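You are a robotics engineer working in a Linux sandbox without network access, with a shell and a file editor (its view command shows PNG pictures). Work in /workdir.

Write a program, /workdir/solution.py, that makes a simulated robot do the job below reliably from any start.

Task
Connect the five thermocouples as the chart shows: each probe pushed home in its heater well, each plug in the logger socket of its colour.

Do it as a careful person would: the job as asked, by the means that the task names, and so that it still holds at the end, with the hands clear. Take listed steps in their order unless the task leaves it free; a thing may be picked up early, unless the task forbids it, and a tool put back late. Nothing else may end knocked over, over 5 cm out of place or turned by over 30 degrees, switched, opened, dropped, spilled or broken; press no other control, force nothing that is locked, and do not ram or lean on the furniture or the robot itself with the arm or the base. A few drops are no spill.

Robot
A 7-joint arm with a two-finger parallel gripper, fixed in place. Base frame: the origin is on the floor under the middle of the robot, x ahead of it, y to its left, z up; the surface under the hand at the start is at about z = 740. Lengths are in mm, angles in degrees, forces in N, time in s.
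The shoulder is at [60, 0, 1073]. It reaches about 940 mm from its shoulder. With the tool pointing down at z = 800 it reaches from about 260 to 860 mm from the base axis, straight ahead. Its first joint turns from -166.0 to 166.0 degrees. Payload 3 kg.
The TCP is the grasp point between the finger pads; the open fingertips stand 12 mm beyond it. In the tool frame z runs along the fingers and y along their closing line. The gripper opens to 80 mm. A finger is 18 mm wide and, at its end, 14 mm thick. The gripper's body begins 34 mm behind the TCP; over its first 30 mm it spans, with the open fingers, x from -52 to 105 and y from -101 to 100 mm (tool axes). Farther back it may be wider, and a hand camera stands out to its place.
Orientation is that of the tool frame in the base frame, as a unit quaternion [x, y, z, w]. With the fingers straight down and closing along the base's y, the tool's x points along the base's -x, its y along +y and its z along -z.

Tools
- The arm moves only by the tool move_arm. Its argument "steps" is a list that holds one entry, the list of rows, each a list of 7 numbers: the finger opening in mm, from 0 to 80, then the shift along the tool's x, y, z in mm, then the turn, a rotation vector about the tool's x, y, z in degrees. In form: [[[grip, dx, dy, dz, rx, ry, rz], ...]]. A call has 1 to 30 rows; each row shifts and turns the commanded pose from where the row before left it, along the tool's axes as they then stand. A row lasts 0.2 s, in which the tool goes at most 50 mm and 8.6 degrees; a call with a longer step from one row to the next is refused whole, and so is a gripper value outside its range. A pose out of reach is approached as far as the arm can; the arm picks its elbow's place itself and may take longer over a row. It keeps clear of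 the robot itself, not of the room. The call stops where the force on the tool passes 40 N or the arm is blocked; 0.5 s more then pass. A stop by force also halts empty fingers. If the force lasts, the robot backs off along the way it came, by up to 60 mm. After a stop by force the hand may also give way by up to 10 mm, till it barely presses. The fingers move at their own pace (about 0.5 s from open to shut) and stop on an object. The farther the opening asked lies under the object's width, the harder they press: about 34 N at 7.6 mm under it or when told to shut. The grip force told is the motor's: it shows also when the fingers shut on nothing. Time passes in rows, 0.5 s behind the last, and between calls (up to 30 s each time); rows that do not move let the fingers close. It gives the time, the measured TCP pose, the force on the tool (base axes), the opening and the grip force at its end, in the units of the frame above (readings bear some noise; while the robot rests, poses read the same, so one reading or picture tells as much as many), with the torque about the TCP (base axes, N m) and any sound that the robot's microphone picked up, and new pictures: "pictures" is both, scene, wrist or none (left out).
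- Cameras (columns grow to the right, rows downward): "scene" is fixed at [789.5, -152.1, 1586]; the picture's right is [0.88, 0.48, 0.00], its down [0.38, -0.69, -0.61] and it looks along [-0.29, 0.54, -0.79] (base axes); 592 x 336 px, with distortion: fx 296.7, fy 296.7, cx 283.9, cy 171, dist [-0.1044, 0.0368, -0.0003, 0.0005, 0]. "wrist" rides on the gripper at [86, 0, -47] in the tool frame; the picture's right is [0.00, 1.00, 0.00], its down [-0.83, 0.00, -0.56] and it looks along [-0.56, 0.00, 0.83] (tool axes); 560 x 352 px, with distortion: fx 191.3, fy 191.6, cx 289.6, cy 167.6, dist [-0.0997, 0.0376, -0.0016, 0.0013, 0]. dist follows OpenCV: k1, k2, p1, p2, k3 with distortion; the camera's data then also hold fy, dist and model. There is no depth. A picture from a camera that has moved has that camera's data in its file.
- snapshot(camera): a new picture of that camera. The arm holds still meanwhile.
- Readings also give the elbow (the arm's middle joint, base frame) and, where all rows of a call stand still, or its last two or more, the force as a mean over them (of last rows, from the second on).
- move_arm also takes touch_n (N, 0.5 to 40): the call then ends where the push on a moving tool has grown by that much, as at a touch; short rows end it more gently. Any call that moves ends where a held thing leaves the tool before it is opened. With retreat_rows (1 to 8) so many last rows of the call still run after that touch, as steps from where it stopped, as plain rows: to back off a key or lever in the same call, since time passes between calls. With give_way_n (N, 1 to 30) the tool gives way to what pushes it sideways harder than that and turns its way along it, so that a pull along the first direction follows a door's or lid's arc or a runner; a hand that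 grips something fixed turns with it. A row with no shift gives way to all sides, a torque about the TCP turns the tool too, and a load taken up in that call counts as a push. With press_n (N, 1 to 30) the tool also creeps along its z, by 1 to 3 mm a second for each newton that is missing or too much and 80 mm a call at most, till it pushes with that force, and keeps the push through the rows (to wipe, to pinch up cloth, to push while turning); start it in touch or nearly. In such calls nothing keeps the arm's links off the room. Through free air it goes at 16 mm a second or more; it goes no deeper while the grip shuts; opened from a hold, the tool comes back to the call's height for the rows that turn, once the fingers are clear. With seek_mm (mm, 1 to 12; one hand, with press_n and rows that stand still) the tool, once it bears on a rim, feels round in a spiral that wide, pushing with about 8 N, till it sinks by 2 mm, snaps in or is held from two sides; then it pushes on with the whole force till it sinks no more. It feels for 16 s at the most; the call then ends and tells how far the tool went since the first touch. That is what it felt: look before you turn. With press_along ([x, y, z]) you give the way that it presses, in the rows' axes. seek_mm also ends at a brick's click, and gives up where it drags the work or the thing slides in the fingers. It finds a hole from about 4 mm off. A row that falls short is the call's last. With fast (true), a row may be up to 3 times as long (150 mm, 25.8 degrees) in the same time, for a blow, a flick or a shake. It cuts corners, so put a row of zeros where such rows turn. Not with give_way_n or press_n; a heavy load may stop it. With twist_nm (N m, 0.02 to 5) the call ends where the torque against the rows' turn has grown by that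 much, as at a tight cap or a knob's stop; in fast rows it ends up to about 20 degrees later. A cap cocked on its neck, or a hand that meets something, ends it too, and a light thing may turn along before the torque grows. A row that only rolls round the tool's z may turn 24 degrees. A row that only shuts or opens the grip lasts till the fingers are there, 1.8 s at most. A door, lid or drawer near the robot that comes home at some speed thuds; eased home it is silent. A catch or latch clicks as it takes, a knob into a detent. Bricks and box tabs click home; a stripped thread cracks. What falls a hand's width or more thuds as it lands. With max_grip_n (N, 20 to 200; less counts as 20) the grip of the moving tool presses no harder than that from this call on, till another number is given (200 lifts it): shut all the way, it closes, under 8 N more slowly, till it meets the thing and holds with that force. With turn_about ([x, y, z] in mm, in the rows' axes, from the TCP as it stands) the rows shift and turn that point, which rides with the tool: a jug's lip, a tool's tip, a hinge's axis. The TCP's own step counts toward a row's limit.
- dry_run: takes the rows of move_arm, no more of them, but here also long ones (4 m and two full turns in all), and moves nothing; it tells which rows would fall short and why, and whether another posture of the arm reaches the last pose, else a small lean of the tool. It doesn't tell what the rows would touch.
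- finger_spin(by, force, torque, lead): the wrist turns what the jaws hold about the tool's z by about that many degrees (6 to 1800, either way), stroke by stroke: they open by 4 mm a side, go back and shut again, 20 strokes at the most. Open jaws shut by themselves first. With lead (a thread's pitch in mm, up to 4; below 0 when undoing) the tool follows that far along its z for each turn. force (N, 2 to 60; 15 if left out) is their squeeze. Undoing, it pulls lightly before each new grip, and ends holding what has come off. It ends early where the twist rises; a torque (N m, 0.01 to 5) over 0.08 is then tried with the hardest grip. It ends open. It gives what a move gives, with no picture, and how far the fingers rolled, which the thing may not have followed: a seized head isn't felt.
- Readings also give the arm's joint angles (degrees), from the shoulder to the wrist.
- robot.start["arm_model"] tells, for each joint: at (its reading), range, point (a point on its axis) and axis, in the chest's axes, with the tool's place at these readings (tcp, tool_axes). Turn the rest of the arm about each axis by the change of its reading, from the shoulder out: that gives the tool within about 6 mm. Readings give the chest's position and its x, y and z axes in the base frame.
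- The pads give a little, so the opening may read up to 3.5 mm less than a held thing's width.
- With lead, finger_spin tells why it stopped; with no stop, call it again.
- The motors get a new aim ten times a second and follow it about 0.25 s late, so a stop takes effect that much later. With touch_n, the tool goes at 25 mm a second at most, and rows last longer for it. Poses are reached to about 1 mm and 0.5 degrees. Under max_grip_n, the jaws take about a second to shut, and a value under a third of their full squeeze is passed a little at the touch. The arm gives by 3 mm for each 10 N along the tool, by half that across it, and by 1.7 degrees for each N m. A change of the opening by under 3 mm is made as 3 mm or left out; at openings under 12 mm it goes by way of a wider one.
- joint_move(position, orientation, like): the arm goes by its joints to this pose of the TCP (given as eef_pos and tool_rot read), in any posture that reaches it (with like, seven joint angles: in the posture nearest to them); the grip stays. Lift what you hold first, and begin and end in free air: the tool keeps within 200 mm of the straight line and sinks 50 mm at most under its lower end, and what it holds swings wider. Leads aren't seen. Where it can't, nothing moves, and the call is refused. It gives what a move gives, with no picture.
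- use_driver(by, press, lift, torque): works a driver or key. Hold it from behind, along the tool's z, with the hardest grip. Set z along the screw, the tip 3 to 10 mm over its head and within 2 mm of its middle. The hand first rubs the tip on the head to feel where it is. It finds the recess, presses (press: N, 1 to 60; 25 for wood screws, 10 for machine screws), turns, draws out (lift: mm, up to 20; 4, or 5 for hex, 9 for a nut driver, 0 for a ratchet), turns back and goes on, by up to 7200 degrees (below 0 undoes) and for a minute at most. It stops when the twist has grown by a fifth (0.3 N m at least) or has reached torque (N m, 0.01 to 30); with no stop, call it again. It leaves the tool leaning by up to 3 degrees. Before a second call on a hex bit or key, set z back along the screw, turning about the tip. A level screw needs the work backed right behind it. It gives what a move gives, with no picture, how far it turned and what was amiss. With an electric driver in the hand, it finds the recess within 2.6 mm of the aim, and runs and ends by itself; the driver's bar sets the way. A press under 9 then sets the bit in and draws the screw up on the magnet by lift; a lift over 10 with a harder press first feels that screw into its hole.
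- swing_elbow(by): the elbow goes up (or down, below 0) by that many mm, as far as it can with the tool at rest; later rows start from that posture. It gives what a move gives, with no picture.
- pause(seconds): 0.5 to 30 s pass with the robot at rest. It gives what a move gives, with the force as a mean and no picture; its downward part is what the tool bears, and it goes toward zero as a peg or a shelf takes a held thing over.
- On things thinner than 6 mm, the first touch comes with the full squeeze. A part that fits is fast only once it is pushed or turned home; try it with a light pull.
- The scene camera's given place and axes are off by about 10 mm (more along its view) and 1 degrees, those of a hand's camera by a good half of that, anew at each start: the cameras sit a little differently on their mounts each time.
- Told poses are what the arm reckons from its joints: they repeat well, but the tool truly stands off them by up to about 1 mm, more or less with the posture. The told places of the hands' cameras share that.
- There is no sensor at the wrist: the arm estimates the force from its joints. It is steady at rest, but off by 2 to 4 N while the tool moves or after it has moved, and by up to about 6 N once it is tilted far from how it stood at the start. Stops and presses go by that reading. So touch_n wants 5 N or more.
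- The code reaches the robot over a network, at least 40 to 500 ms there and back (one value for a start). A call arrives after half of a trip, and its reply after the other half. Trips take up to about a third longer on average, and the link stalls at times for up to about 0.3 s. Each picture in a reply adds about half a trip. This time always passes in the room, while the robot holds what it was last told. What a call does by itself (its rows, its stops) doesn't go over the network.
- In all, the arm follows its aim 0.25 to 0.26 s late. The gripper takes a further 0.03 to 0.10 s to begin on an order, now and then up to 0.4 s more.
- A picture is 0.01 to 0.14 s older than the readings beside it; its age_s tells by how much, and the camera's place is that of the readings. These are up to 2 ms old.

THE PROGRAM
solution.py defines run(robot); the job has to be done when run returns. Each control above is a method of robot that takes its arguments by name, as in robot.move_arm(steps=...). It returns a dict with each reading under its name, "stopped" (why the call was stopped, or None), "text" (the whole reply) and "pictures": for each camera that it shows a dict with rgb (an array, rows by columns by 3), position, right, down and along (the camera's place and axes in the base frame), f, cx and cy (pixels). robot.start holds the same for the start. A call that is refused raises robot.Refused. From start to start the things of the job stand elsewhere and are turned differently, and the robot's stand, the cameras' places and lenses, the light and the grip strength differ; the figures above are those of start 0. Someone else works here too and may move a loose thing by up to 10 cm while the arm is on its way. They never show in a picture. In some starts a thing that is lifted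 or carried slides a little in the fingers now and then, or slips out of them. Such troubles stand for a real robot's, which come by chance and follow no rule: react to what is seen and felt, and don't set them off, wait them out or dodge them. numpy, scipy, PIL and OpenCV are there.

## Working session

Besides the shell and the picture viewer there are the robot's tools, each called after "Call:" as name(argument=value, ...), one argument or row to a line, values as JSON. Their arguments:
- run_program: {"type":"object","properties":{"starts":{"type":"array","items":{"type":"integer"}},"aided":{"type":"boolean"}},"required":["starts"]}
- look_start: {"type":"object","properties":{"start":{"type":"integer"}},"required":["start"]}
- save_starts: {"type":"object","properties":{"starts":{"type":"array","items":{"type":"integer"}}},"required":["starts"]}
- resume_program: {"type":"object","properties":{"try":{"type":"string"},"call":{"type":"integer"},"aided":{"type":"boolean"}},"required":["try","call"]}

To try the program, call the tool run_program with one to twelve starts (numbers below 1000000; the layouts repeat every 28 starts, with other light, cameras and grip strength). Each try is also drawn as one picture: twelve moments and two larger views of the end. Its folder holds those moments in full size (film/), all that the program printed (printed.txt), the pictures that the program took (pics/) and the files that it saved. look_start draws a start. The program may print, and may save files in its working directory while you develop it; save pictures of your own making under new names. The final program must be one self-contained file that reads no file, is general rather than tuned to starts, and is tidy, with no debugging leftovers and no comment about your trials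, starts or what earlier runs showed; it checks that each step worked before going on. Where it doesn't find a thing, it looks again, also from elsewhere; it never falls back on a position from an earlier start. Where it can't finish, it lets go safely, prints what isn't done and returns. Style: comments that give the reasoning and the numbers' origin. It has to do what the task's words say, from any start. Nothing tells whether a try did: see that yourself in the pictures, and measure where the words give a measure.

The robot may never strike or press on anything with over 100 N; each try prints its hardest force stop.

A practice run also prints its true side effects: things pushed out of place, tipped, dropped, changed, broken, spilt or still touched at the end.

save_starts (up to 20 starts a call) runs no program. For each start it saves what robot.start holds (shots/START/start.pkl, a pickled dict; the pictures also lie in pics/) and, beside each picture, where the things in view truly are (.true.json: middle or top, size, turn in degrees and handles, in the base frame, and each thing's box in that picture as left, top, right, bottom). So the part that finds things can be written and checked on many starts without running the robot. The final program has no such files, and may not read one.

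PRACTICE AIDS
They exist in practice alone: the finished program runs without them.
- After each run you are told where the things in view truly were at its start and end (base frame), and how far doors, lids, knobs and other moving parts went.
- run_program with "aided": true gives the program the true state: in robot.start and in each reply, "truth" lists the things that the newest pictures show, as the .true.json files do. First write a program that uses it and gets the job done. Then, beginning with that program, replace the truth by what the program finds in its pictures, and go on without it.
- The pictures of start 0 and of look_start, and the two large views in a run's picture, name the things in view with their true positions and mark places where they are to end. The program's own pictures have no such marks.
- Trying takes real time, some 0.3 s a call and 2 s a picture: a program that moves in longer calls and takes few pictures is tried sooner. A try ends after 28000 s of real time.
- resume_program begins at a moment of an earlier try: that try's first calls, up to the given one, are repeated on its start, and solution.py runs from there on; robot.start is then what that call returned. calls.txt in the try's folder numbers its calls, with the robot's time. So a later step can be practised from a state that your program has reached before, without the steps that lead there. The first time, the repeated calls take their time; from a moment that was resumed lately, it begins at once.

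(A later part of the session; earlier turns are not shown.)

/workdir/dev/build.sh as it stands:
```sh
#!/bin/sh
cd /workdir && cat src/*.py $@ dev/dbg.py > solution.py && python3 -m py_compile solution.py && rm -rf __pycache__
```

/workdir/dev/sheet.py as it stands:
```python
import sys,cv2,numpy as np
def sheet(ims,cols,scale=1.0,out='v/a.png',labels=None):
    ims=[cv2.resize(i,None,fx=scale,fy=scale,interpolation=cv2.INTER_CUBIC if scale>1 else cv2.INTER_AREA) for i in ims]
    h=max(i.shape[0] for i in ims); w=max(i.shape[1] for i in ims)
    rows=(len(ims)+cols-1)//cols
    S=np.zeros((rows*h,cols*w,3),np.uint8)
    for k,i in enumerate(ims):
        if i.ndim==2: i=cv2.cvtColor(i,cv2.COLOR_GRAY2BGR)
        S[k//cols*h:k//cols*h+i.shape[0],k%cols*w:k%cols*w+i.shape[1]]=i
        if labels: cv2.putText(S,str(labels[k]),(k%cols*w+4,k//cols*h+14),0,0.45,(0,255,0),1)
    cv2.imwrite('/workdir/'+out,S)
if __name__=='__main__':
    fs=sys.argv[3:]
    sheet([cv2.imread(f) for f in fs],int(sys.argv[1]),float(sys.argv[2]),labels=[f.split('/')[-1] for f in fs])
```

Call:
run_program(
  starts=[175,176,183,184,185,188,189,191,193,194,195,200],
)

```text
start 175: the program ran to its end; ended at 1068 s after 354 calls; force stops 0; side effects: none; picture: runs/051_start175/film.png
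truly, at the start (base frame, mm): yellow thermocouple lead middle [627.0, 31.0, 744.0]; thermocouple plug middle [731.0, 118.0, 746.0], turned -58.0 degrees; thermocouple probe middle [760.0, 84.0, 747.0], turned -60.0 degrees; black thermocouple lead middle [280.0, 425.0, 743.0]; thermocouple plug middle [399.0, 490.0, 746.0], turned -53.0 degrees; thermocouple probe middle [377.0, 528.0, 747.0], turned -50.0 degrees; blue thermocouple lead middle [301.0, 619.0, 742.0]; thermocouple plug middle [428.0, 674.0, 746.0], turned -43.0 degrees; thermocouple probe middle [399.0, 708.0, 747.0], turned -43.0 degrees; purple thermocouple lead middle [594.0, 27.0, 744.0]; thermocouple plug middle [604.0, 161.0, 746.0], turned -17.0 degrees; thermocouple probe middle [649.0, 159.0, 747.0], turned -15.0 degrees; orange thermocouple lead middle [234.0, 447.0, 743.0]; thermocouple plug middle [319.0, 554.0, 746.0], turned -33.0 degrees; thermocouple probe middle [283.0, 578.0, 747.0], turned -26.0 degrees
truly, at the end (base frame, mm): yellow thermocouple lead middle [501.0, 309.0, 816.0]; thermocouple plug middle [396.0, 360.0, 776.0], turned -45.0 degrees; thermocouple probe middle [597.0, 369.0, 837.0], turned 130.0 degrees; black thermocouple lead middle [444.0, 406.0, 820.0]; thermocouple plug middle [429.0, 326.0, 776.0], turned -45.0 degrees; thermocouple probe middle [508.0, 458.0, 837.0], turned 166.0 degrees; blue thermocouple lead middle [521.0, 332.0, 831.0]; thermocouple plug middle [463.0, 293.0, 776.0], turned -45.0 degrees; thermocouple probe middle [627.0, 339.0, 837.0], turned 144.0 degrees; purple thermocouple lead middle [561.0, 304.0, 840.0]; thermocouple plug middle [496.0, 260.0, 776.0], turned -45.0 degrees; thermocouple probe middle [538.0, 428.0, 837.0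], turned 135.0 degrees; orange thermocouple lead middle [492.0, 330.0, 820.0]; thermocouple plug middle [529.0, 227.0, 776.0], turned -45.0 degrees; thermocouple probe middle [568.0, 398.0, 837.0], turned 153.0 degrees
All five thermocouples are connected.

start 176: the program ran to its end; ended at 1063 s after 342 calls; force stops 0; side effects: none; picture: runs/051_start176/film.png
truly, at the start (base frame, mm): yellow thermocouple lead middle [579.0, 107.0, 742.0]; thermocouple plug middle [600.0, 242.0, 746.0], turned -18.0 degrees; thermocouple probe middle [643.0, 233.0, 747.0], turned -18.0 degrees; black thermocouple lead middle [152.0, 487.0, 742.0]; thermocouple plug middle [262.0, 573.0, 746.0], turned -56.0 degrees; thermocouple probe middle [228.0, 599.0, 747.0], turned -44.0 degrees; blue thermocouple lead middle [284.0, 725.0, 747.0]; thermocouple plug middle [391.0, 787.0, 746.0], turned -10.0 degrees; thermocouple probe middle [349.0, 799.0, 747.0], turned -10.0 degrees; purple thermocouple lead middle [586.0, 294.0, 742.0]; thermocouple plug middle [662.0, 405.0, 746.0], turned -39.0 degrees; thermocouple probe middle [699.0, 381.0, 747.0], turned -39.0 degrees; orange thermocouple lead middle [149.0, 608.0, 742.0]; thermocouple plug middle [246.0, 703.0, 746.0], turned -38.0 degrees; thermocouple probe middle [214.0, 734.0, 747.0], turned -36.0 degrees
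truly, at the end (base frame, mm): yellow thermocouple lead middle [429.0, 461.0, 818.0]; thermocouple plug middle [326.0, 501.0, 776.0], turned -45.0 degrees; thermocouple probe middle [527.0, 510.0, 837.0], turned 134.0 degrees; black thermocouple lead middle [355.0, 563.0, 804.0]; thermocouple plug middle [359.0, 468.0, 776.0], turned -45.0 degrees; thermocouple probe middle [438.0, 599.0, 837.0], turned 136.0 degrees; blue thermocouple lead middle [454.0, 485.0, 833.0]; thermocouple plug middle [392.0, 434.0, 776.0], turned -45.0 degrees; thermocouple probe middle [557.0, 480.0, 837.0], turned 136.0 degrees; purple thermocouple lead middle [426.0, 461.0, 831.0]; thermocouple plug middle [425.0, 401.0, 776.0], turned -45.0 degrees; thermocouple probe middle [467.0, 569.0, 837.0], turned 137.0 degrees; orange thermocouple lead middle [423.0, 480.0, 817.0]; thermocouple plug middle [459.0, 368.0, 776.0], turned -45.0 degrees; thermocouple probe middle [497.0, 540.0, 837.0], turned 137.0 degrees
All five thermocouples are connected.

start 183: the program ran to its end; ended at 1055 s after 356 calls; force stops 0; side effects: none; picture: runs/051_start183/film.png
truly, at the start (base frame, mm): yellow thermocouple lead middle [618.0, 261.0, 742.0]; thermocouple plug middle [746.0, 306.0, 746.0], turned -80.0 degrees; thermocouple probe middle [759.0, 264.0, 747.0], turned -80.0 degrees; black thermocouple lead middle [294.0, 478.0, 742.0]; thermocouple plug middle [385.0, 580.0, 747.0], turned -33.0 degrees; thermocouple probe middle [351.0, 608.0, 747.0], turned -33.0 degrees; blue thermocouple lead middle [93.0, 758.0, 742.0]; thermocouple plug middle [228.0, 779.0, 746.0], turned -72.0 degrees; thermocouple probe middle [219.0, 822.0, 747.0], turned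 -72.0 degrees; purple thermocouple lead middle [723.0, 290.0, 747.0]; thermocouple plug middle [746.0, 423.0, 746.0], turned -20.0 degrees; thermocouple probe middle [789.0, 412.0, 747.0], turned -20.0 degrees; orange thermocouple lead middle [396.0, 616.0, 742.0]; thermocouple plug middle [468.0, 732.0, 746.0], turned -23.0 degrees; thermocouple probe middle [430.0, 754.0, 747.0], turned -23.0 degrees
truly, at the end (base frame, mm): yellow thermocouple lead middle [530.0, 496.0, 825.0]; thermocouple plug middle [432.0, 536.0, 776.0], turned -45.0 degrees; thermocouple probe middle [633.0, 545.0, 837.0], turned -178.0 degrees; black thermocouple lead middle [458.0, 602.0, 814.0]; thermocouple plug middle [465.0, 503.0, 776.0], turned -45.0 degrees; thermocouple probe middle [544.0, 634.0, 837.0], turned 142.0 degrees; blue thermocouple lead middle [559.0, 504.0, 832.0]; thermocouple plug middle [497.0, 470.0, 776.0], turned -45.0 degrees; thermocouple probe middle [663.0, 516.0, 837.0], turned 137.0 degrees; purple thermocouple lead middle [501.0, 524.0, 823.0]; thermocouple plug middle [531.0, 437.0, 776.0], turned -45.0 degrees; thermocouple probe middle [573.0, 605.0, 837.0], turned 125.0 degrees; orange thermocouple lead middle [518.0, 498.0, 816.0]; thermocouple plug middle [564.0, 404.0, 776.0], turned -45.0 degrees; thermocouple probe middle [603.0, 575.0, 837.0], turned -97.0 degrees
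All five thermocouples are connected.

start 184: the program ran to its end; ended at 1187 s after 424 calls; force stops 0; side effects: none; picture: runs/051_start184/film.png
truly, at the start (base frame, mm): yellow thermocouple lead middle [777.0, 241.0, 742.0]; thermocouple plug middle [854.0, 356.0, 746.0], turned -48.0 degrees; thermocouple probe middle [887.0, 327.0, 747.0], turned -48.0 degrees; black thermocouple lead middle [281.0, 442.0, 742.0]; thermocouple plug middle [399.0, 511.0, 746.0], turned -51.0 degrees; thermocouple probe middle [375.0, 548.0, 747.0], turned -51.0 degrees; blue thermocouple lead middle [160.0, 605.0, 742.0]; thermocouple plug middle [276.0, 678.0, 746.0], turned -49.0 degrees; thermocouple probe middle [250.0, 714.0, 747.0], turned -49.0 degrees; purple thermocouple lead middle [602.0, 189.0, 742.0]; thermocouple plug middle [706.0, 277.0, 746.0], turned -59.0 degrees; thermocouple probe middle [733.0, 242.0, 747.0], turned -59.0 degrees; orange thermocouple lead middle [387.0, 649.0, 742.0]; thermocouple plug middle [504.0, 720.0, 746.0], turned -50.0 degrees; thermocouple probe middle [480.0, 757.0, 747.0], turned -50.0 degrees
truly, at the end (base frame, mm): yellow thermocouple lead middle [575.0, 373.0, 811.0]; thermocouple plug middle [467.0, 430.0, 776.0], turned -45.0 degrees; thermocouple probe middle [668.0, 439.0, 837.0], turned 106.0 degrees; black thermocouple lead middle [542.0, 420.0, 839.0]; thermocouple plug middle [500.0, 397.0, 776.0], turned -45.0 degrees; thermocouple probe middle [579.0, 528.0, 837.0], turned 136.0 degrees; blue thermocouple lead middle [622.0, 350.0, 823.0]; thermocouple plug middle [533.0, 364.0, 776.0], turned -45.0 degrees; thermocouple probe middle [698.0, 410.0, 837.0], turned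 140.0 degrees; purple thermocouple lead middle [543.0, 431.0, 823.0]; thermocouple plug middle [567.0, 331.0, 776.0], turned -45.0 degrees; thermocouple probe middle [609.0, 499.0, 837.0], turned 136.0 degrees; orange thermocouple lead middle [558.0, 403.0, 819.0]; thermocouple plug middle [600.0, 297.0, 776.0], turned -45.0 degrees; thermocouple probe middle [638.0, 469.0, 837.0], turned 166.0 degrees
All five thermocouples are connected.

start 185: the program ran to its end; ended at 1100 s after 359 calls; force stops 0; side effects: none; picture: runs/051_start185/film.png
truly, at the start (base frame, mm): yellow thermocouple lead middle [634.0, 96.0, 742.0]; thermocouple plug middle [764.0, 138.0, 746.0], turned -81.0 degrees; thermocouple probe middle [776.0, 95.0, 747.0], turned -81.0 degrees; black thermocouple lead middle [380.0, 459.0, 742.0]; thermocouple plug middle [497.0, 528.0, 746.0], turned -50.0 degrees; thermocouple probe middle [473.0, 565.0, 747.0], turned -50.0 degrees; blue thermocouple lead middle [394.0, 633.0, 743.0]; thermocouple plug middle [516.0, 692.0, 746.0], turned -56.0 degrees; thermocouple probe middle [495.0, 731.0, 747.0], turned -56.0 degrees; purple thermocouple lead middle [686.0, 195.0, 742.0]; thermocouple plug middle [792.0, 281.0, 746.0], turned -60.0 degrees; thermocouple probe middle [818.0, 245.0, 747.0], turned -60.0 degrees; orange thermocouple lead middle [296.0, 562.0, 742.0]; thermocouple plug middle [429.0, 593.0, 746.0], turned -68.0 degrees; thermocouple probe middle [417.0, 636.0, 747.0], turned -67.0 degrees
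truly, at the end (base frame, mm): yellow thermocouple lead middle [606.0, 343.0, 814.0]; thermocouple plug middle [503.0, 395.0, 776.0], turned -45.0 degrees; thermocouple probe middle [704.0, 404.0, 837.0], turned 127.0 degrees; black thermocouple lead middle [525.0, 456.0, 805.0]; thermocouple plug middle [536.0, 362.0, 776.0], turned -45.0 degrees; thermocouple probe middle [615.0, 493.0, 837.0], turned 164.0 degrees; blue thermocouple lead middle [612.0, 393.0, 831.0]; thermocouple plug middle [569.0, 328.0, 776.0], turned -45.0 degrees; thermocouple probe middle [733.0, 374.0, 837.0], turned 136.0 degrees; purple thermocouple lead middle [582.0, 395.0, 823.0]; thermocouple plug middle [602.0, 295.0, 776.0], turned -45.0 degrees; thermocouple probe middle [644.0, 463.0, 837.0], turned -126.0 degrees; orange thermocouple lead middle [594.0, 370.0, 815.0]; thermocouple plug middle [635.0, 262.0, 776.0], turned -45.0 degrees; thermocouple probe middle [674.0, 433.0, 837.0], turned 136.0 degrees
All five thermocouples are connected.

start 188: the program ran to its end; ended at 1018 s after 332 calls; force stops 0; side effects: none; picture: runs/051_start188/film.png
truly, at the start (base frame, mm): yellow thermocouple lead middle [631.0, -6.0, 741.0]; thermocouple plug middle [709.0, 105.0, 746.0], turned -44.0 degrees; thermocouple probe middle [744.0, 78.0, 747.0], turned -44.0 degrees; black thermocouple lead middle [268.0, 380.0, 742.0]; thermocouple plug middle [363.0, 479.0, 746.0], turned -35.0 degrees; thermocouple probe middle [330.0, 508.0, 747.0], turned -35.0 degrees; blue thermocouple lead middle [367.0, 609.0, 742.0]; thermocouple plug middle [430.0, 730.0, 746.0], turned -19.0 degrees; thermocouple probe middle [390.0, 749.0, 747.0], turned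 -19.0 degrees; purple thermocouple lead middle [633.0, 134.0, 742.0]; thermocouple plug middle [682.0, 261.0, 746.0], turned -30.0 degrees; thermocouple probe middle [722.0, 244.0, 747.0], turned -30.0 degrees; orange thermocouple lead middle [330.0, 550.0, 744.0]; thermocouple plug middle [464.0, 586.0, 746.0], turned -49.0 degrees; thermocouple probe middle [439.0, 623.0, 747.0], turned -49.0 degrees
truly, at the end (base frame, mm): yellow thermocouple lead middle [535.0, 346.0, 817.0]; thermocouple plug middle [432.0, 395.0, 776.0], turned -45.0 degrees; thermocouple probe middle [633.0, 404.0, 837.0], turned 132.0 degrees; black thermocouple lead middle [466.0, 436.0, 822.0]; thermocouple plug middle [465.0, 362.0, 776.0], turned -45.0 degrees; thermocouple probe middle [544.0, 493.0, 837.0], turned 164.0 degrees; blue thermocouple lead middle [560.0, 333.0, 829.0]; thermocouple plug middle [498.0, 328.0, 776.0], turned -45.0 degrees; thermocouple probe middle [663.0, 374.0, 837.0], turned -114.0 degrees; purple thermocouple lead middle [590.0, 330.0, 838.0]; thermocouple plug middle [532.0, 295.0, 776.0], turned -45.0 degrees; thermocouple probe middle [574.0, 463.0, 837.0], turned 135.0 degrees; orange thermocouple lead middle [531.0, 354.0, 828.0]; thermocouple plug middle [564.0, 262.0, 776.0], turned -45.0 degrees; thermocouple probe middle [603.0, 433.0, 837.0], turned 136.0 degrees
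All five thermocouples are connected.

start 189: the program ran to its end; ended at 1084 s after 372 calls; force stops 1, the hardest at 40 N; side effects: none; picture: runs/051_start189/film.png
truly, at the start (base frame, mm): yellow thermocouple lead middle [763.0, 135.0, 742.0]; thermocouple plug middle [792.0, 268.0, 746.0], turned -21.0 degrees; thermocouple probe middle [835.0, 257.0, 747.0], turned -21.0 degrees; black thermocouple lead middle [301.0, 453.0, 742.0]; thermocouple plug middle [376.0, 567.0, 746.0], turned -24.0 degrees; thermocouple probe middle [338.0, 590.0, 747.0], turned -24.0 degrees; blue thermocouple lead middle [183.0, 619.0, 742.0]; thermocouple plug middle [275.0, 720.0, 746.0], turned -33.0 degrees; thermocouple probe middle [241.0, 748.0, 747.0], turned -33.0 degrees; purple thermocouple lead middle [489.0, 213.0, 742.0]; thermocouple plug middle [611.0, 274.0, 746.0], turned -72.0 degrees; thermocouple probe middle [629.0, 234.0, 747.0], turned -72.0 degrees; orange thermocouple lead middle [331.0, 682.0, 742.0]; thermocouple plug middle [463.0, 718.0, 746.0], turned -66.0 degrees; thermocouple probe middle [449.0, 760.0, 747.0], turned -66.0 degrees
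truly, at the end (base frame, mm): yellow thermocouple lead middle [536.0, 417.0, 817.0]; thermocouple plug middle [432.0, 465.0, 776.0], turned -45.0 degrees; thermocouple probe middle [633.0, 474.0, 837.0], turned 133.0 degrees; black thermocouple lead middle [529.0, 446.0, 840.0]; thermocouple plug middle [465.0, 432.0, 776.0], turned -45.0 degrees; thermocouple probe middle [544.0, 563.0, 837.0], turned 135.0 degrees; blue thermocouple lead middle [587.0, 384.0, 822.0]; thermocouple plug middle [498.0, 399.0, 776.0], turned -45.0 degrees; thermocouple probe middle [663.0, 445.0, 837.0], turned 136.0 degrees; purple thermocouple lead middle [595.0, 406.0, 844.0]; thermocouple plug middle [532.0, 366.0, 776.0], turned -45.0 degrees; thermocouple probe middle [574.0, 534.0, 837.0], turned 135.0 degrees; orange thermocouple lead middle [524.0, 441.0, 819.0]; thermocouple plug middle [565.0, 333.0, 776.0], turned -45.0 degrees; thermocouple probe middle [603.0, 504.0, 837.0], turned 165.0 degrees
All five thermocouples are connected.

start 191: the program ran to its end; ended at 1775 s after 564 calls; force stops 1, the hardest at 40 N; side effects: none; picture: runs/051_start191/film.png
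truly, at the start (base frame, mm): yellow thermocouple lead middle [698.0, 251.0, 742.0]; thermocouple plug middle [793.0, 350.0, 746.0], turned -54.0 degrees; thermocouple probe middle [822.0, 317.0, 747.0], turned -53.0 degrees; black thermocouple lead middle [207.0, 422.0, 741.0]; thermocouple plug middle [327.0, 488.0, 746.0], turned -52.0 degrees; thermocouple probe middle [303.0, 526.0, 747.0], turned -52.0 degrees; blue thermocouple lead middle [189.0, 704.0, 742.0]; thermocouple plug middle [309.0, 768.0, 746.0], turned -53.0 degrees; thermocouple probe middle [287.0, 806.0, 747.0], turned -53.0 degrees; purple thermocouple lead middle [602.0, 165.0, 743.0]; thermocouple plug middle [661.0, 289.0, 746.0], turned -34.0 degrees; thermocouple probe middle [697.0, 267.0, 747.0], turned -35.0 degrees; orange thermocouple lead middle [269.0, 657.0, 742.0]; thermocouple plug middle [404.0, 680.0, 746.0], turned -72.0 degrees; thermocouple probe middle [395.0, 723.0, 747.0], turned -72.0 degrees
truly, at the end (base frame, mm): yellow thermocouple lead middle [371.0, 286.0, 723.0]; thermocouple plug middle [396.0, 430.0, 776.0], turned -44.0 degrees; thermocouple probe middle [346.0, 243.0, 520.0], turned -126.0 degrees; black thermocouple lead middle [495.0, 413.0, 841.0]; thermocouple plug middle [429.0, 397.0, 776.0], turned -45.0 degrees; thermocouple probe middle [508.0, 528.0, 837.0], turned 135.0 degrees; blue thermocouple lead middle [521.0, 361.0, 821.0]; thermocouple plug middle [463.0, 364.0, 776.0], turned -45.0 degrees; thermocouple probe middle [627.0, 409.0, 837.0], turned -124.0 degrees; purple thermocouple lead middle [456.0, 430.0, 818.0]; thermocouple plug middle [496.0, 331.0, 776.0], turned -45.0 degrees; thermocouple probe middle [538.0, 499.0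, 837.0], turned 105.0 degrees; orange thermocouple lead middle [478.0, 393.0, 815.0]; thermocouple plug middle [529.0, 297.0, 776.0], turned -45.0 degrees; thermocouple probe middle [568.0, 469.0, 837.0], turned 161.0 degrees
purple plug: it is not in its seat
yellow probe: it is nowhere to be seen
yellow probe: it is nowhere to be seen
yellow probe: it is nowhere to be seen
yellow probe: it is nowhere to be seen
yellow probe: it is nowhere to be seen
yellow probe: it is nowhere to be seen
yellow probe: it is nowhere to be seen
yellow probe: it is nowhere to be seen
yellow probe: it is nowhere to be seen
yellow probe: it is nowhere to be seen
yellow probe: it is nowhere to be seen
yellow probe: it is nowhere to be seen
Not home: yellow probe

start 193: the program ran to its end; ended at 1176 s after 385 calls; force stops 0; side effects: none; picture: runs/051_start193/film.png
truly, at the start (base frame, mm): yellow thermocouple lead middle [738.0, 150.0, 742.0]; thermocouple plug middle [747.0, 286.0, 746.0], turned -13.0 degrees; thermocouple probe middle [791.0, 281.0, 747.0], turned -13.0 degrees; black thermocouple lead middle [298.0, 577.0, 742.0]; thermocouple plug middle [406.0, 656.0, 746.0], turned -49.0 degrees; thermocouple probe middle [382.0, 693.0, 747.0], turned -49.0 degrees; blue thermocouple lead middle [169.0, 673.0, 744.0]; thermocouple plug middle [257.0, 777.0, 746.0], turned -32.0 degrees; thermocouple probe middle [222.0, 803.0, 747.0], turned -35.0 degrees; purple thermocouple lead middle [643.0, 246.0, 742.0]; thermocouple plug middle [688.0, 374.0, 746.0], turned -29.0 degrees; thermocouple probe middle [729.0, 358.0, 747.0], turned -29.0 degrees; orange thermocouple lead middle [140.0, 615.0, 743.0]; thermocouple plug middle [275.0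, 623.0, 746.0], turned -77.0 degrees; thermocouple probe middle [272.0, 668.0, 747.0], turned -77.0 degrees
truly, at the end (base frame, mm): yellow thermocouple lead middle [506.0, 453.0, 816.0]; thermocouple plug middle [396.0, 501.0, 776.0], turned -44.0 degrees; thermocouple probe middle [598.0, 510.0, 837.0], turned 131.0 degrees; black thermocouple lead middle [425.0, 565.0, 803.0]; thermocouple plug middle [429.0, 468.0, 776.0], turned -45.0 degrees; thermocouple probe middle [509.0, 599.0, 837.0], turned 136.0 degrees; blue thermocouple lead middle [521.0, 455.0, 822.0]; thermocouple plug middle [463.0, 435.0, 776.0], turned -45.0 degrees; thermocouple probe middle [627.0, 480.0, 837.0], turned 82.0 degrees; purple thermocouple lead middle [473.0, 502.0, 823.0]; thermocouple plug middle [496.0, 401.0, 776.0], turned -45.0 degrees; thermocouple probe middle [538.0, 569.0, 837.0], turned 134.0 degrees; orange thermocouple lead middle [510.0, 450.0, 834.0]; thermocouple plug middle [529.0, 368.0, 776.0], turned -45.0 degrees; thermocouple probe middle [568.0, 540.0, 837.0], turned -64.0 degrees
All five thermocouples are connected.

start 194: the program ran to its end; ended at 1016 s after 341 calls; force stops 0; side effects: none; picture: runs/051_start194/film.png
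truly, at the start (base frame, mm): yellow thermocouple lead middle [506.0, 84.0, 742.0]; thermocouple plug middle [621.0, 156.0, 746.0], turned -67.0 degrees; thermocouple probe middle [643.0, 118.0, 747.0], turned -67.0 degrees; black thermocouple lead middle [185.0, 448.0, 742.0]; thermocouple plug middle [297.0, 526.0, 746.0], turned -46.0 degrees; thermocouple probe middle [270.0, 561.0, 747.0], turned -46.0 degrees; blue thermocouple lead middle [-29.0, 598.0, 742.0]; thermocouple plug middle [103.0, 632.0, 746.0], turned -67.0 degrees; thermocouple probe middle [90.0, 674.0, 747.0], turned -67.0 degrees; purple thermocouple lead middle [489.0, 226.0, 742.0]; thermocouple plug middle [594.0, 313.0, 746.0], turned -59.0 degrees; thermocouple probe middle [621.0, 278.0, 747.0], turned -59.0 degrees; orange thermocouple lead middle [155.0, 617.0, 742.0]; thermocouple plug middle [275.0, 678.0, 746.0], turned -58.0 degrees; thermocouple probe middle [256.0, 718.0, 747.0], turned -58.0 degrees
truly, at the end (base frame, mm): yellow thermocouple lead middle [429.0, 382.0, 816.0]; thermocouple plug middle [325.0, 430.0, 776.0], turned -45.0 degrees; thermocouple probe middle [527.0, 439.0, 837.0], turned 135.0 degrees; black thermocouple lead middle [352.0, 492.0, 805.0]; thermocouple plug middle [359.0, 397.0, 776.0], turned -45.0 degrees; thermocouple probe middle [438.0, 528.0, 837.0], turned 136.0 degrees; blue thermocouple lead middle [491.0, 342.0, 822.0]; thermocouple plug middle [392.0, 364.0, 776.0], turned -45.0 degrees; thermocouple probe middle [556.0, 410.0, 837.0], turned 134.0 degrees; purple thermocouple lead middle [399.0, 430.0, 823.0]; thermocouple plug middle [425.0, 331.0, 776.0], turned -45.0 degrees; thermocouple probe middle [467.0, 499.0, 837.0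], turned 134.0 degrees; orange thermocouple lead middle [425.0, 382.0, 834.0]; thermocouple plug middle [458.0, 297.0, 776.0], turned -45.0 degrees; thermocouple probe middle [497.0, 469.0, 837.0], turned 135.0 degrees
blue plug: the hand was stopped in row 3: the held thing left the tool; the commanded pose is now the measured one
blue plug: the hand was stopped in row 5: the held thing left the tool; the commanded pose is now the measured one
All five thermocouples are connected.

start 195: the program ran to its end; ended at 1088 s after 333 calls; force stops 0; side effects: none; picture: runs/051_start195/film.png
truly, at the start (base frame, mm): yellow thermocouple lead middle [838.0, 90.0, 742.0]; thermocouple plug middle [841.0, 226.0, 746.0], turned -10.0 degrees; thermocouple probe middle [885.0, 223.0, 747.0], turned -10.0 degrees; black thermocouple lead middle [352.0, 542.0, 742.0]; thermocouple plug middle [483.0, 580.0, 746.0], turned -65.0 degrees; thermocouple probe middle [469.0, 622.0, 747.0], turned -65.0 degrees; blue thermocouple lead middle [190.0, 641.0, 742.0]; thermocouple plug middle [318.0, 688.0, 746.0], turned -61.0 degrees; thermocouple probe middle [301.0, 729.0, 747.0], turned -61.0 degrees; purple thermocouple lead middle [749.0, 184.0, 742.0]; thermocouple plug middle [779.0, 317.0, 746.0], turned -22.0 degrees; thermocouple probe middle [822.0, 305.0, 747.0], turned -22.0 degrees; orange thermocouple lead middle [393.0, 667.0, 742.0]; thermocouple plug middle [525.0, 701.0, 746.0], turned -67.0 degrees; thermocouple probe middle [512.0, 743.0, 747.0], turned -67.0 degrees
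truly, at the end (base frame, mm): yellow thermocouple lead middle [606.0, 417.0, 817.0]; thermocouple plug middle [502.0, 466.0, 776.0], turned -45.0 degrees; thermocouple probe middle [704.0, 474.0, 837.0], turned 131.0 degrees; black thermocouple lead middle [594.0, 448.0, 844.0]; thermocouple plug middle [536.0, 432.0, 776.0], turned -45.0 degrees; thermocouple probe middle [614.0, 564.0, 837.0], turned 148.0 degrees; blue thermocouple lead middle [662.0, 379.0, 822.0]; thermocouple plug middle [569.0, 399.0, 776.0], turned -45.0 degrees; thermocouple probe middle [733.0, 445.0, 837.0], turned 135.0 degrees; purple thermocouple lead middle [667.0, 407.0, 843.0]; thermocouple plug middle [602.0, 366.0, 776.0], turned -45.0 degrees; thermocouple probe middle [644.0, 534.0, 837.0], turned 134.0 degrees; orange thermocouple lead middle [596.0, 436.0, 821.0]; thermocouple plug middle [635.0, 333.0, 776.0], turned -45.0 degrees; thermocouple probe middle [674.0, 504.0, 837.0], turned 165.0 degrees
All five thermocouples are connected.

start 200: the program ran to its end; ended at 1219 s after 406 calls; force stops 0; side effects: none; picture: runs/051_start200/film.png
truly, at the start (base frame, mm): yellow thermocouple lead middle [834.0, 134.0, 742.0]; thermocouple plug middle [828.0, 270.0, 746.0], turned -7.0 degrees; thermocouple probe middle [872.0, 270.0, 747.0], turned -7.0 degrees; black thermocouple lead middle [364.0, 590.0, 742.0]; thermocouple plug middle [483.0, 656.0, 746.0], turned -52.0 degrees; thermocouple probe middle [460.0, 694.0, 747.0], turned -52.0 degrees; blue thermocouple lead middle [183.0, 630.0, 743.0]; thermocouple plug middle [282.0, 723.0, 746.0], turned -41.0 degrees; thermocouple probe middle [251.0, 755.0, 747.0], turned -37.0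 degrees; purple thermocouple lead middle [522.0, 159.0, 740.0]; thermocouple plug middle [624.0, 249.0, 746.0], turned -58.0 degrees; thermocouple probe middle [652.0, 215.0, 747.0], turned -58.0 degrees; orange thermocouple lead middle [211.0, 583.0, 743.0]; thermocouple plug middle [336.0, 644.0, 746.0], turned -57.0 degrees; thermocouple probe middle [311.0, 677.0, 747.0], turned -53.0 degrees
truly, at the end (base frame, mm): yellow thermocouple lead middle [543.0, 421.0, 816.0]; thermocouple plug middle [432.0, 465.0, 776.0], turned -44.0 degrees; thermocouple probe middle [633.0, 475.0, 837.0], turned 139.0 degrees; black thermocouple lead middle [460.0, 531.0, 813.0]; thermocouple plug middle [465.0, 432.0, 776.0], turned -45.0 degrees; thermocouple probe middle [544.0, 564.0, 837.0], turned 136.0 degrees; blue thermocouple lead middle [540.0, 433.0, 817.0]; thermocouple plug middle [498.0, 400.0, 776.0], turned -45.0 degrees; thermocouple probe middle [662.0, 445.0, 837.0], turned 16.0 degrees; purple thermocouple lead middle [593.0, 407.0, 849.0]; thermocouple plug middle [531.0, 366.0, 776.0], turned -45.0 degrees; thermocouple probe middle [573.0, 534.0, 837.0], turned 133.0 degrees; orange thermocouple lead middle [548.0, 424.0, 828.0]; thermocouple plug middle [565.0, 333.0, 776.0], turned -45.0 degrees; thermocouple probe middle [603.0, 504.0, 837.0], turned -106.0 degrees
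blue probe: the hand was stopped in row 5: the force on the tool changed by as much as was asked; the commanded pose now lies on the row's line, as far along as the tool got
All five thermocouples are connected.
```

View /workdir/runs/051_start191/film.png

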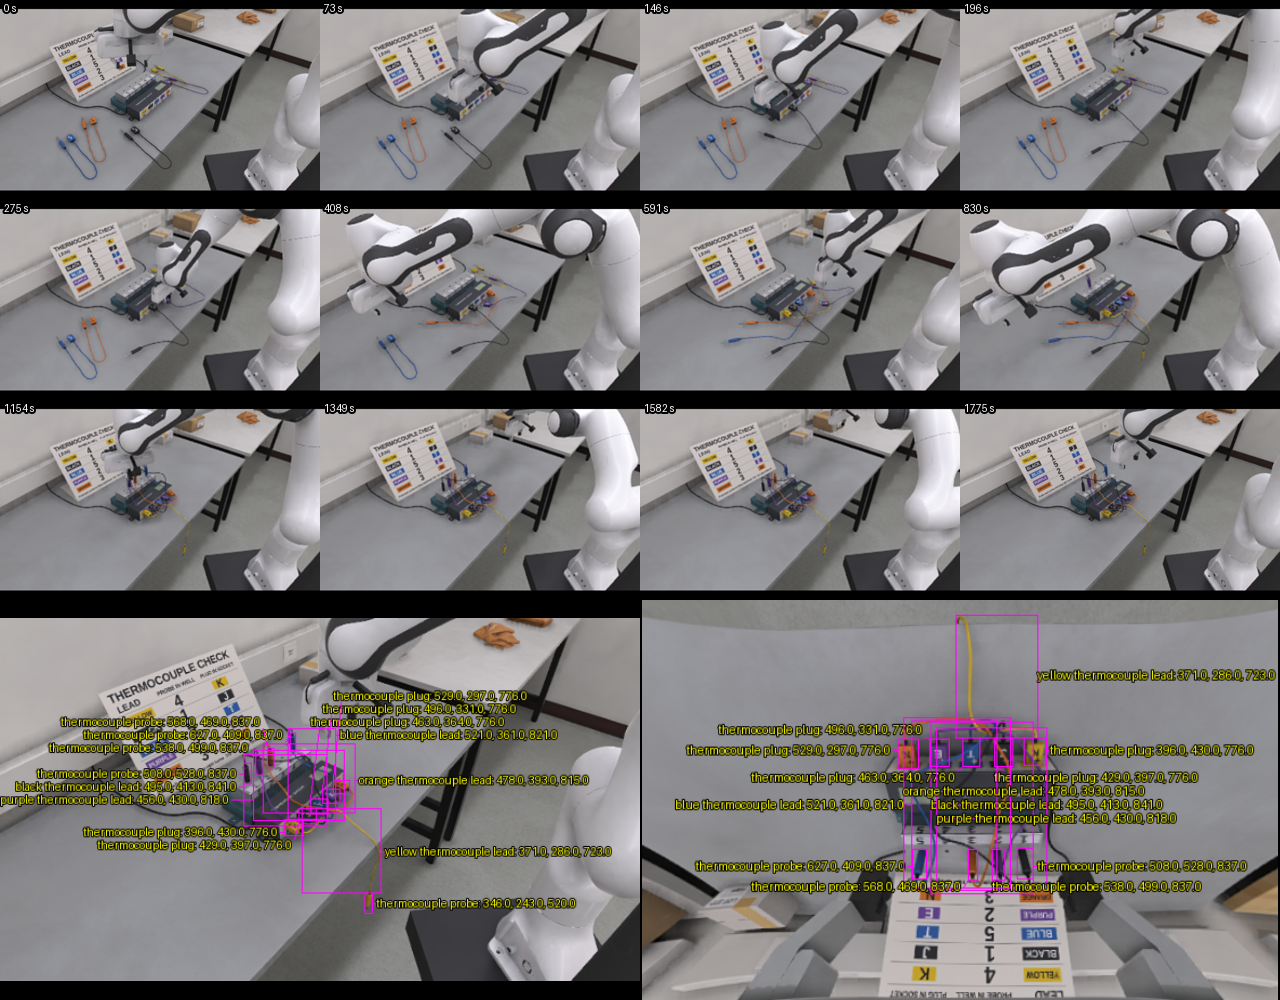

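```bash
cd /workdir/runs/051_start191; ls; ls pics | wc -l; ls film; head -c 600 calls.txt; cat /workdir/dev/pf.py; cat /workdir/dev/mkres2.py
```

```text
calls.txt
film
film.png
pics
printed.txt
solution.py
674
00_0s.png
01_73s.png
02_146s.png
03_196s.png
04_275s.png
05_408s.png
06_591s.png
07_830s.png
08_1154s.png
09_1349s.png
10_1582s.png
11_1775s.png
1 8.7 s dry_run
2 11.1 s move_arm
3 12.5 s dry_run
4 14.4 s move_arm
5 14.7 s dry_run
6 16.7 s move_arm
7 17.0 s dry_run
8 20.1 s move_arm
9 20.4 s dry_run
10 22.4 s move_arm
11 23.0 s dry_run
12 25.0 s move_arm
13 29.3 s move_arm
14 31.7 s move_arm
15 33.9 s move_arm
16 53.3 s move_arm
17 55.6 s move_arm
18 57.8 s move_arm
19 73.1 s move_arm
20 75.4 s move_arm
21 77.5 s move_arm
22 90.0 s dry_run
23 92.2 s move_arm
24 94.8 s move_arm
25 97.1 s move_arm
26 98.2 s move_arm
27 100.2 s move_arm
28 109.7 s move_arm
29 110.7 s move_arm
30 111.8 s move_arm
31 114.7 s move_arm
32 118.0 s move_arm
33 from off import *
import os,types
def pics(run,st): return sorted(int(os.path.basename(f).split('_')[0]) for f in glob.glob(f'/workdir/runs/{run:03d}_start{st}/pics/*_wrist.png'))
def pic(run,st,n,cam='wrist'):
    f=f'/workdir/runs/{run:03d}_start{st}/pics/{n:03d}_{cam}'
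    d=json.load(open(f+'.json')); d['rgb']=cv2.imread(f+'.png')[...,::-1].copy(); return d
_c={}
def cam_in_tool():
    if not _c:
        L=pickle.load(open('/workdir/runs/040_start517/log.pkl','rb')); r=L[2][2]; p=dict(r['pictures']['wrist'],rgb=np.zeros((2,2,3)))
        _c[0]=pose_of(r).inverse()@View(p).told
    return _c[0]
def pview(run,st,n,mount=None,opening=80):
    d=pic(run,st,n); return View(d,mount,View(d).told@cam_in_tool().inverse(),opening)
def pbench(run,st):
    f=f'/workdir/dev/cache/p{run}_{st}.pkl'
    if not os.path.exists(f):
        it=iter(pics(run,st)[1:]); arm=types.SimpleNamespace(mount=Pose(np.zeros(3),np.eye(3)),can_follow=lambda *a:True)
        arm.look=lambda *a:pview(run,st,next(it),arm.mount)
        arm.robot=types.SimpleNamespace(start=dict(pictures={c:pic(run,st,0,c) for c in('wrist','scene')}))
        b=Bench(arm)
        pickle.dump({k:(v.p,v.R) if isinstance(v,Pose) else v for k,v in dict(logger=b.logger,heater=b.heater,chart=b.chart,socket_of=b.socket_of,well_of=b.well_of,mount=arm.mount,grey=b.grey).items()},open(f,'wb'))
    return types.SimpleNamespace(**{k:Pose(*v) if isinstance(v,tuple) else v for k,v in pickle.load(open(f,'rb')).items()})
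def pstate(run,st,n,seated=()):
    b=pbench(run,st); idx=[i for i in pics(run,st) if i<=n][-3:]
    sc=Scene([Sight(pview(run,st,i,b.mount),b) for i in idx],b); room=Room(b)
    for k in seated: room.seated[k]=room.seat(*k)
    for key in itertools.product(COLOURS,(PLUG,PROBE)):
        if key not in room.seated:
            p=sc.find(*key)
            if p: p.free=sc.free_length(p); room.loose[key]=p
    P=sc.sights[-1].view.tool
    return b,sc,room,(P,winding(P))
if __name__=='__main__':
    run,st=int(sys.argv[1]),int(sys.argv[2])
    if sys.argv[3]=='list':
        b=pbench(run,st); lo,hi=map(int,sys.argv[4:6])
        print(' '.join('%d%s'%(n,str(b.logger.to_local(pview(run,st,n).tool.p).round().astype(int).tolist()).replace(' ','')) for n in pics(run,st) if lo<=n<=hi))
    else:
        cols,k=int(sys.argv[3]),float(sys.argv[4]); ims=[]
        for n in map(int,sys.argv[5:]):
            im=cv2.resize(bgr(pic(run,st,n)['rgb']),None,fx=k,fy=k,interpolation=cv2.INTER_CUBIC); cv2.putText(im,f'{st}:{n}',(4,16),0,.55,(0,0,255),2); ims.append(im)
        while len(ims)%cols: ims.append(ims[0]*0)
        cv2.imwrite('/workdir/v/a.png',np.vstack([np.hstack(ims[i:i+cols]) for i in range(0,len(ims),cols)]))
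from pf import *
b=pbench(int(sys.argv[1]),int(sys.argv[2])); d=dict(vars(b)); d.pop('grey')
s=', '.join('%s=%s'%(k,'Pose(%r,np.array(%r))'%(v.p.tolist(),v.R.tolist()) if isinstance(v,Pose) else repr({a:int(c) for a,c in v.items()})) for k,v in d.items())
open('pre.py','w').write('\n\nimport types\ndef Bench(arm):\n    b = types.SimpleNamespace(%s)\n    arm.mount = b.mount; b.grey = np.full(3, 150.0)\n    return b\n'%s)
```

```bash
cd /workdir/dev; cp final_d.py final_d_bak.py; sh build.sh; cp final_d.py /tmp/keep.py; head -12 off.py; awk '$2>480 && $2<760' ../runs/051_start191/calls.txt | awk '{printf "%s:%s:%s ",$1,$2,substr($4,1,1)}'; echo; python3 pf.py 51 191 list 100 175; cp final_d.py ../solution.py
```

```text
import sys,pickle,glob,json,time
sys.path.insert(0,'/workdir/dev')
from sheet import sheet
for _f in sorted(glob.glob('/workdir/src/*.py')): exec(compile(open(_f).read(),_f,'exec'))
def load(run,start='*'):
    L=pickle.load(open(glob.glob(f'/workdir/runs/{int(run):03d}_start{start}/log.pkl')[0],'rb'))
    for _,_,rep in L:
        for p in (rep.get('pictures') or {}).values():
            if 'png' in p: p['rgb']=cv2.imdecode(p['png'],1)
    return L
def wview(rep,mount=None):
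    return View(rep['pictures']['wrist'],mount,Pose(rep['eef_pos'],Rotation.from_quat(rep['tool_rot']).as_matrix()),rep['gripper_width'])
153:482.5:m 154:484.6:m 155:486.7:m 156:496.8:d 157:499.0:m 158:501.6:m 159:503.6:m 160:504.7:m 161:506.7:m 162:530.4:m 163:533.0:m 164:534.2:m 165:535.3:m 166:538.0:m 167:541.0:m 168:544.2:m 169:545.2:m 170:547.3:m 171:550.0:m 172:552.4:m 173:554.5:m 174:560.3:d 175:563.0:m 176:565.3:m 177:568.1:m 178:568.9:m 179:570.0:m 180:575.0:m 181:576.1:m 182:578.1:m 183:581.1:m 184:583.4:m 185:585.5:m 186:590.6:d 187:593.5:m 188:596.0:m 189:598.3:m 190:599.3:m 191:601.4:m 192:618.2:m 193:619.2:m 194:620.3:m 195:623.0:m 196:626.1:m 197:629.4:m 198:630.5:m 199:632.5:m 200:635.5:m 201:637.8:m 202:639.9:m 203:648.5:d 204:653.2:j 205:655.1:m 206:657.6:m 207:659.9:m 208:660.9:m 209:663.0:m 210:673.9:m 211:678.5:m 212:680.3:m 213:686.7:m 214:687.8:m 215:692.3:m 216:697.4:m 217:698.5:m 218:700.5:m 219:703.9:m 220:708.4:j 221:709.4:m 222:711.7:m 223:713.9:m 224:721.5:m 225:723.8:m 226:726.0:m 227:735.0:m 228:737.3:m 229:739.4:m 230:753.4:m 231:755.4:m 232:757.3:m 
104[-54,-46,44] 106[-48,-47,43] 129[-43,-47,85] 130[-17,-45,100] 131[-18,-22,124] 132[-18,-71,124] 134[-18,-70,179] 136[64,266,264] 138[63,267,264] 139[154,333,203] 140[143,217,203] 143[165,267,69] 150[-53,-94,45] 151[-48,-93,43] 158[-14,-94,97] 159[76,307,264] 160[141,360,203] 161[157,258,204] 162[57,394,264] 164[106,433,203] 165[138,345,204] 167[158,394,71] 175[-55,-1,47]
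```

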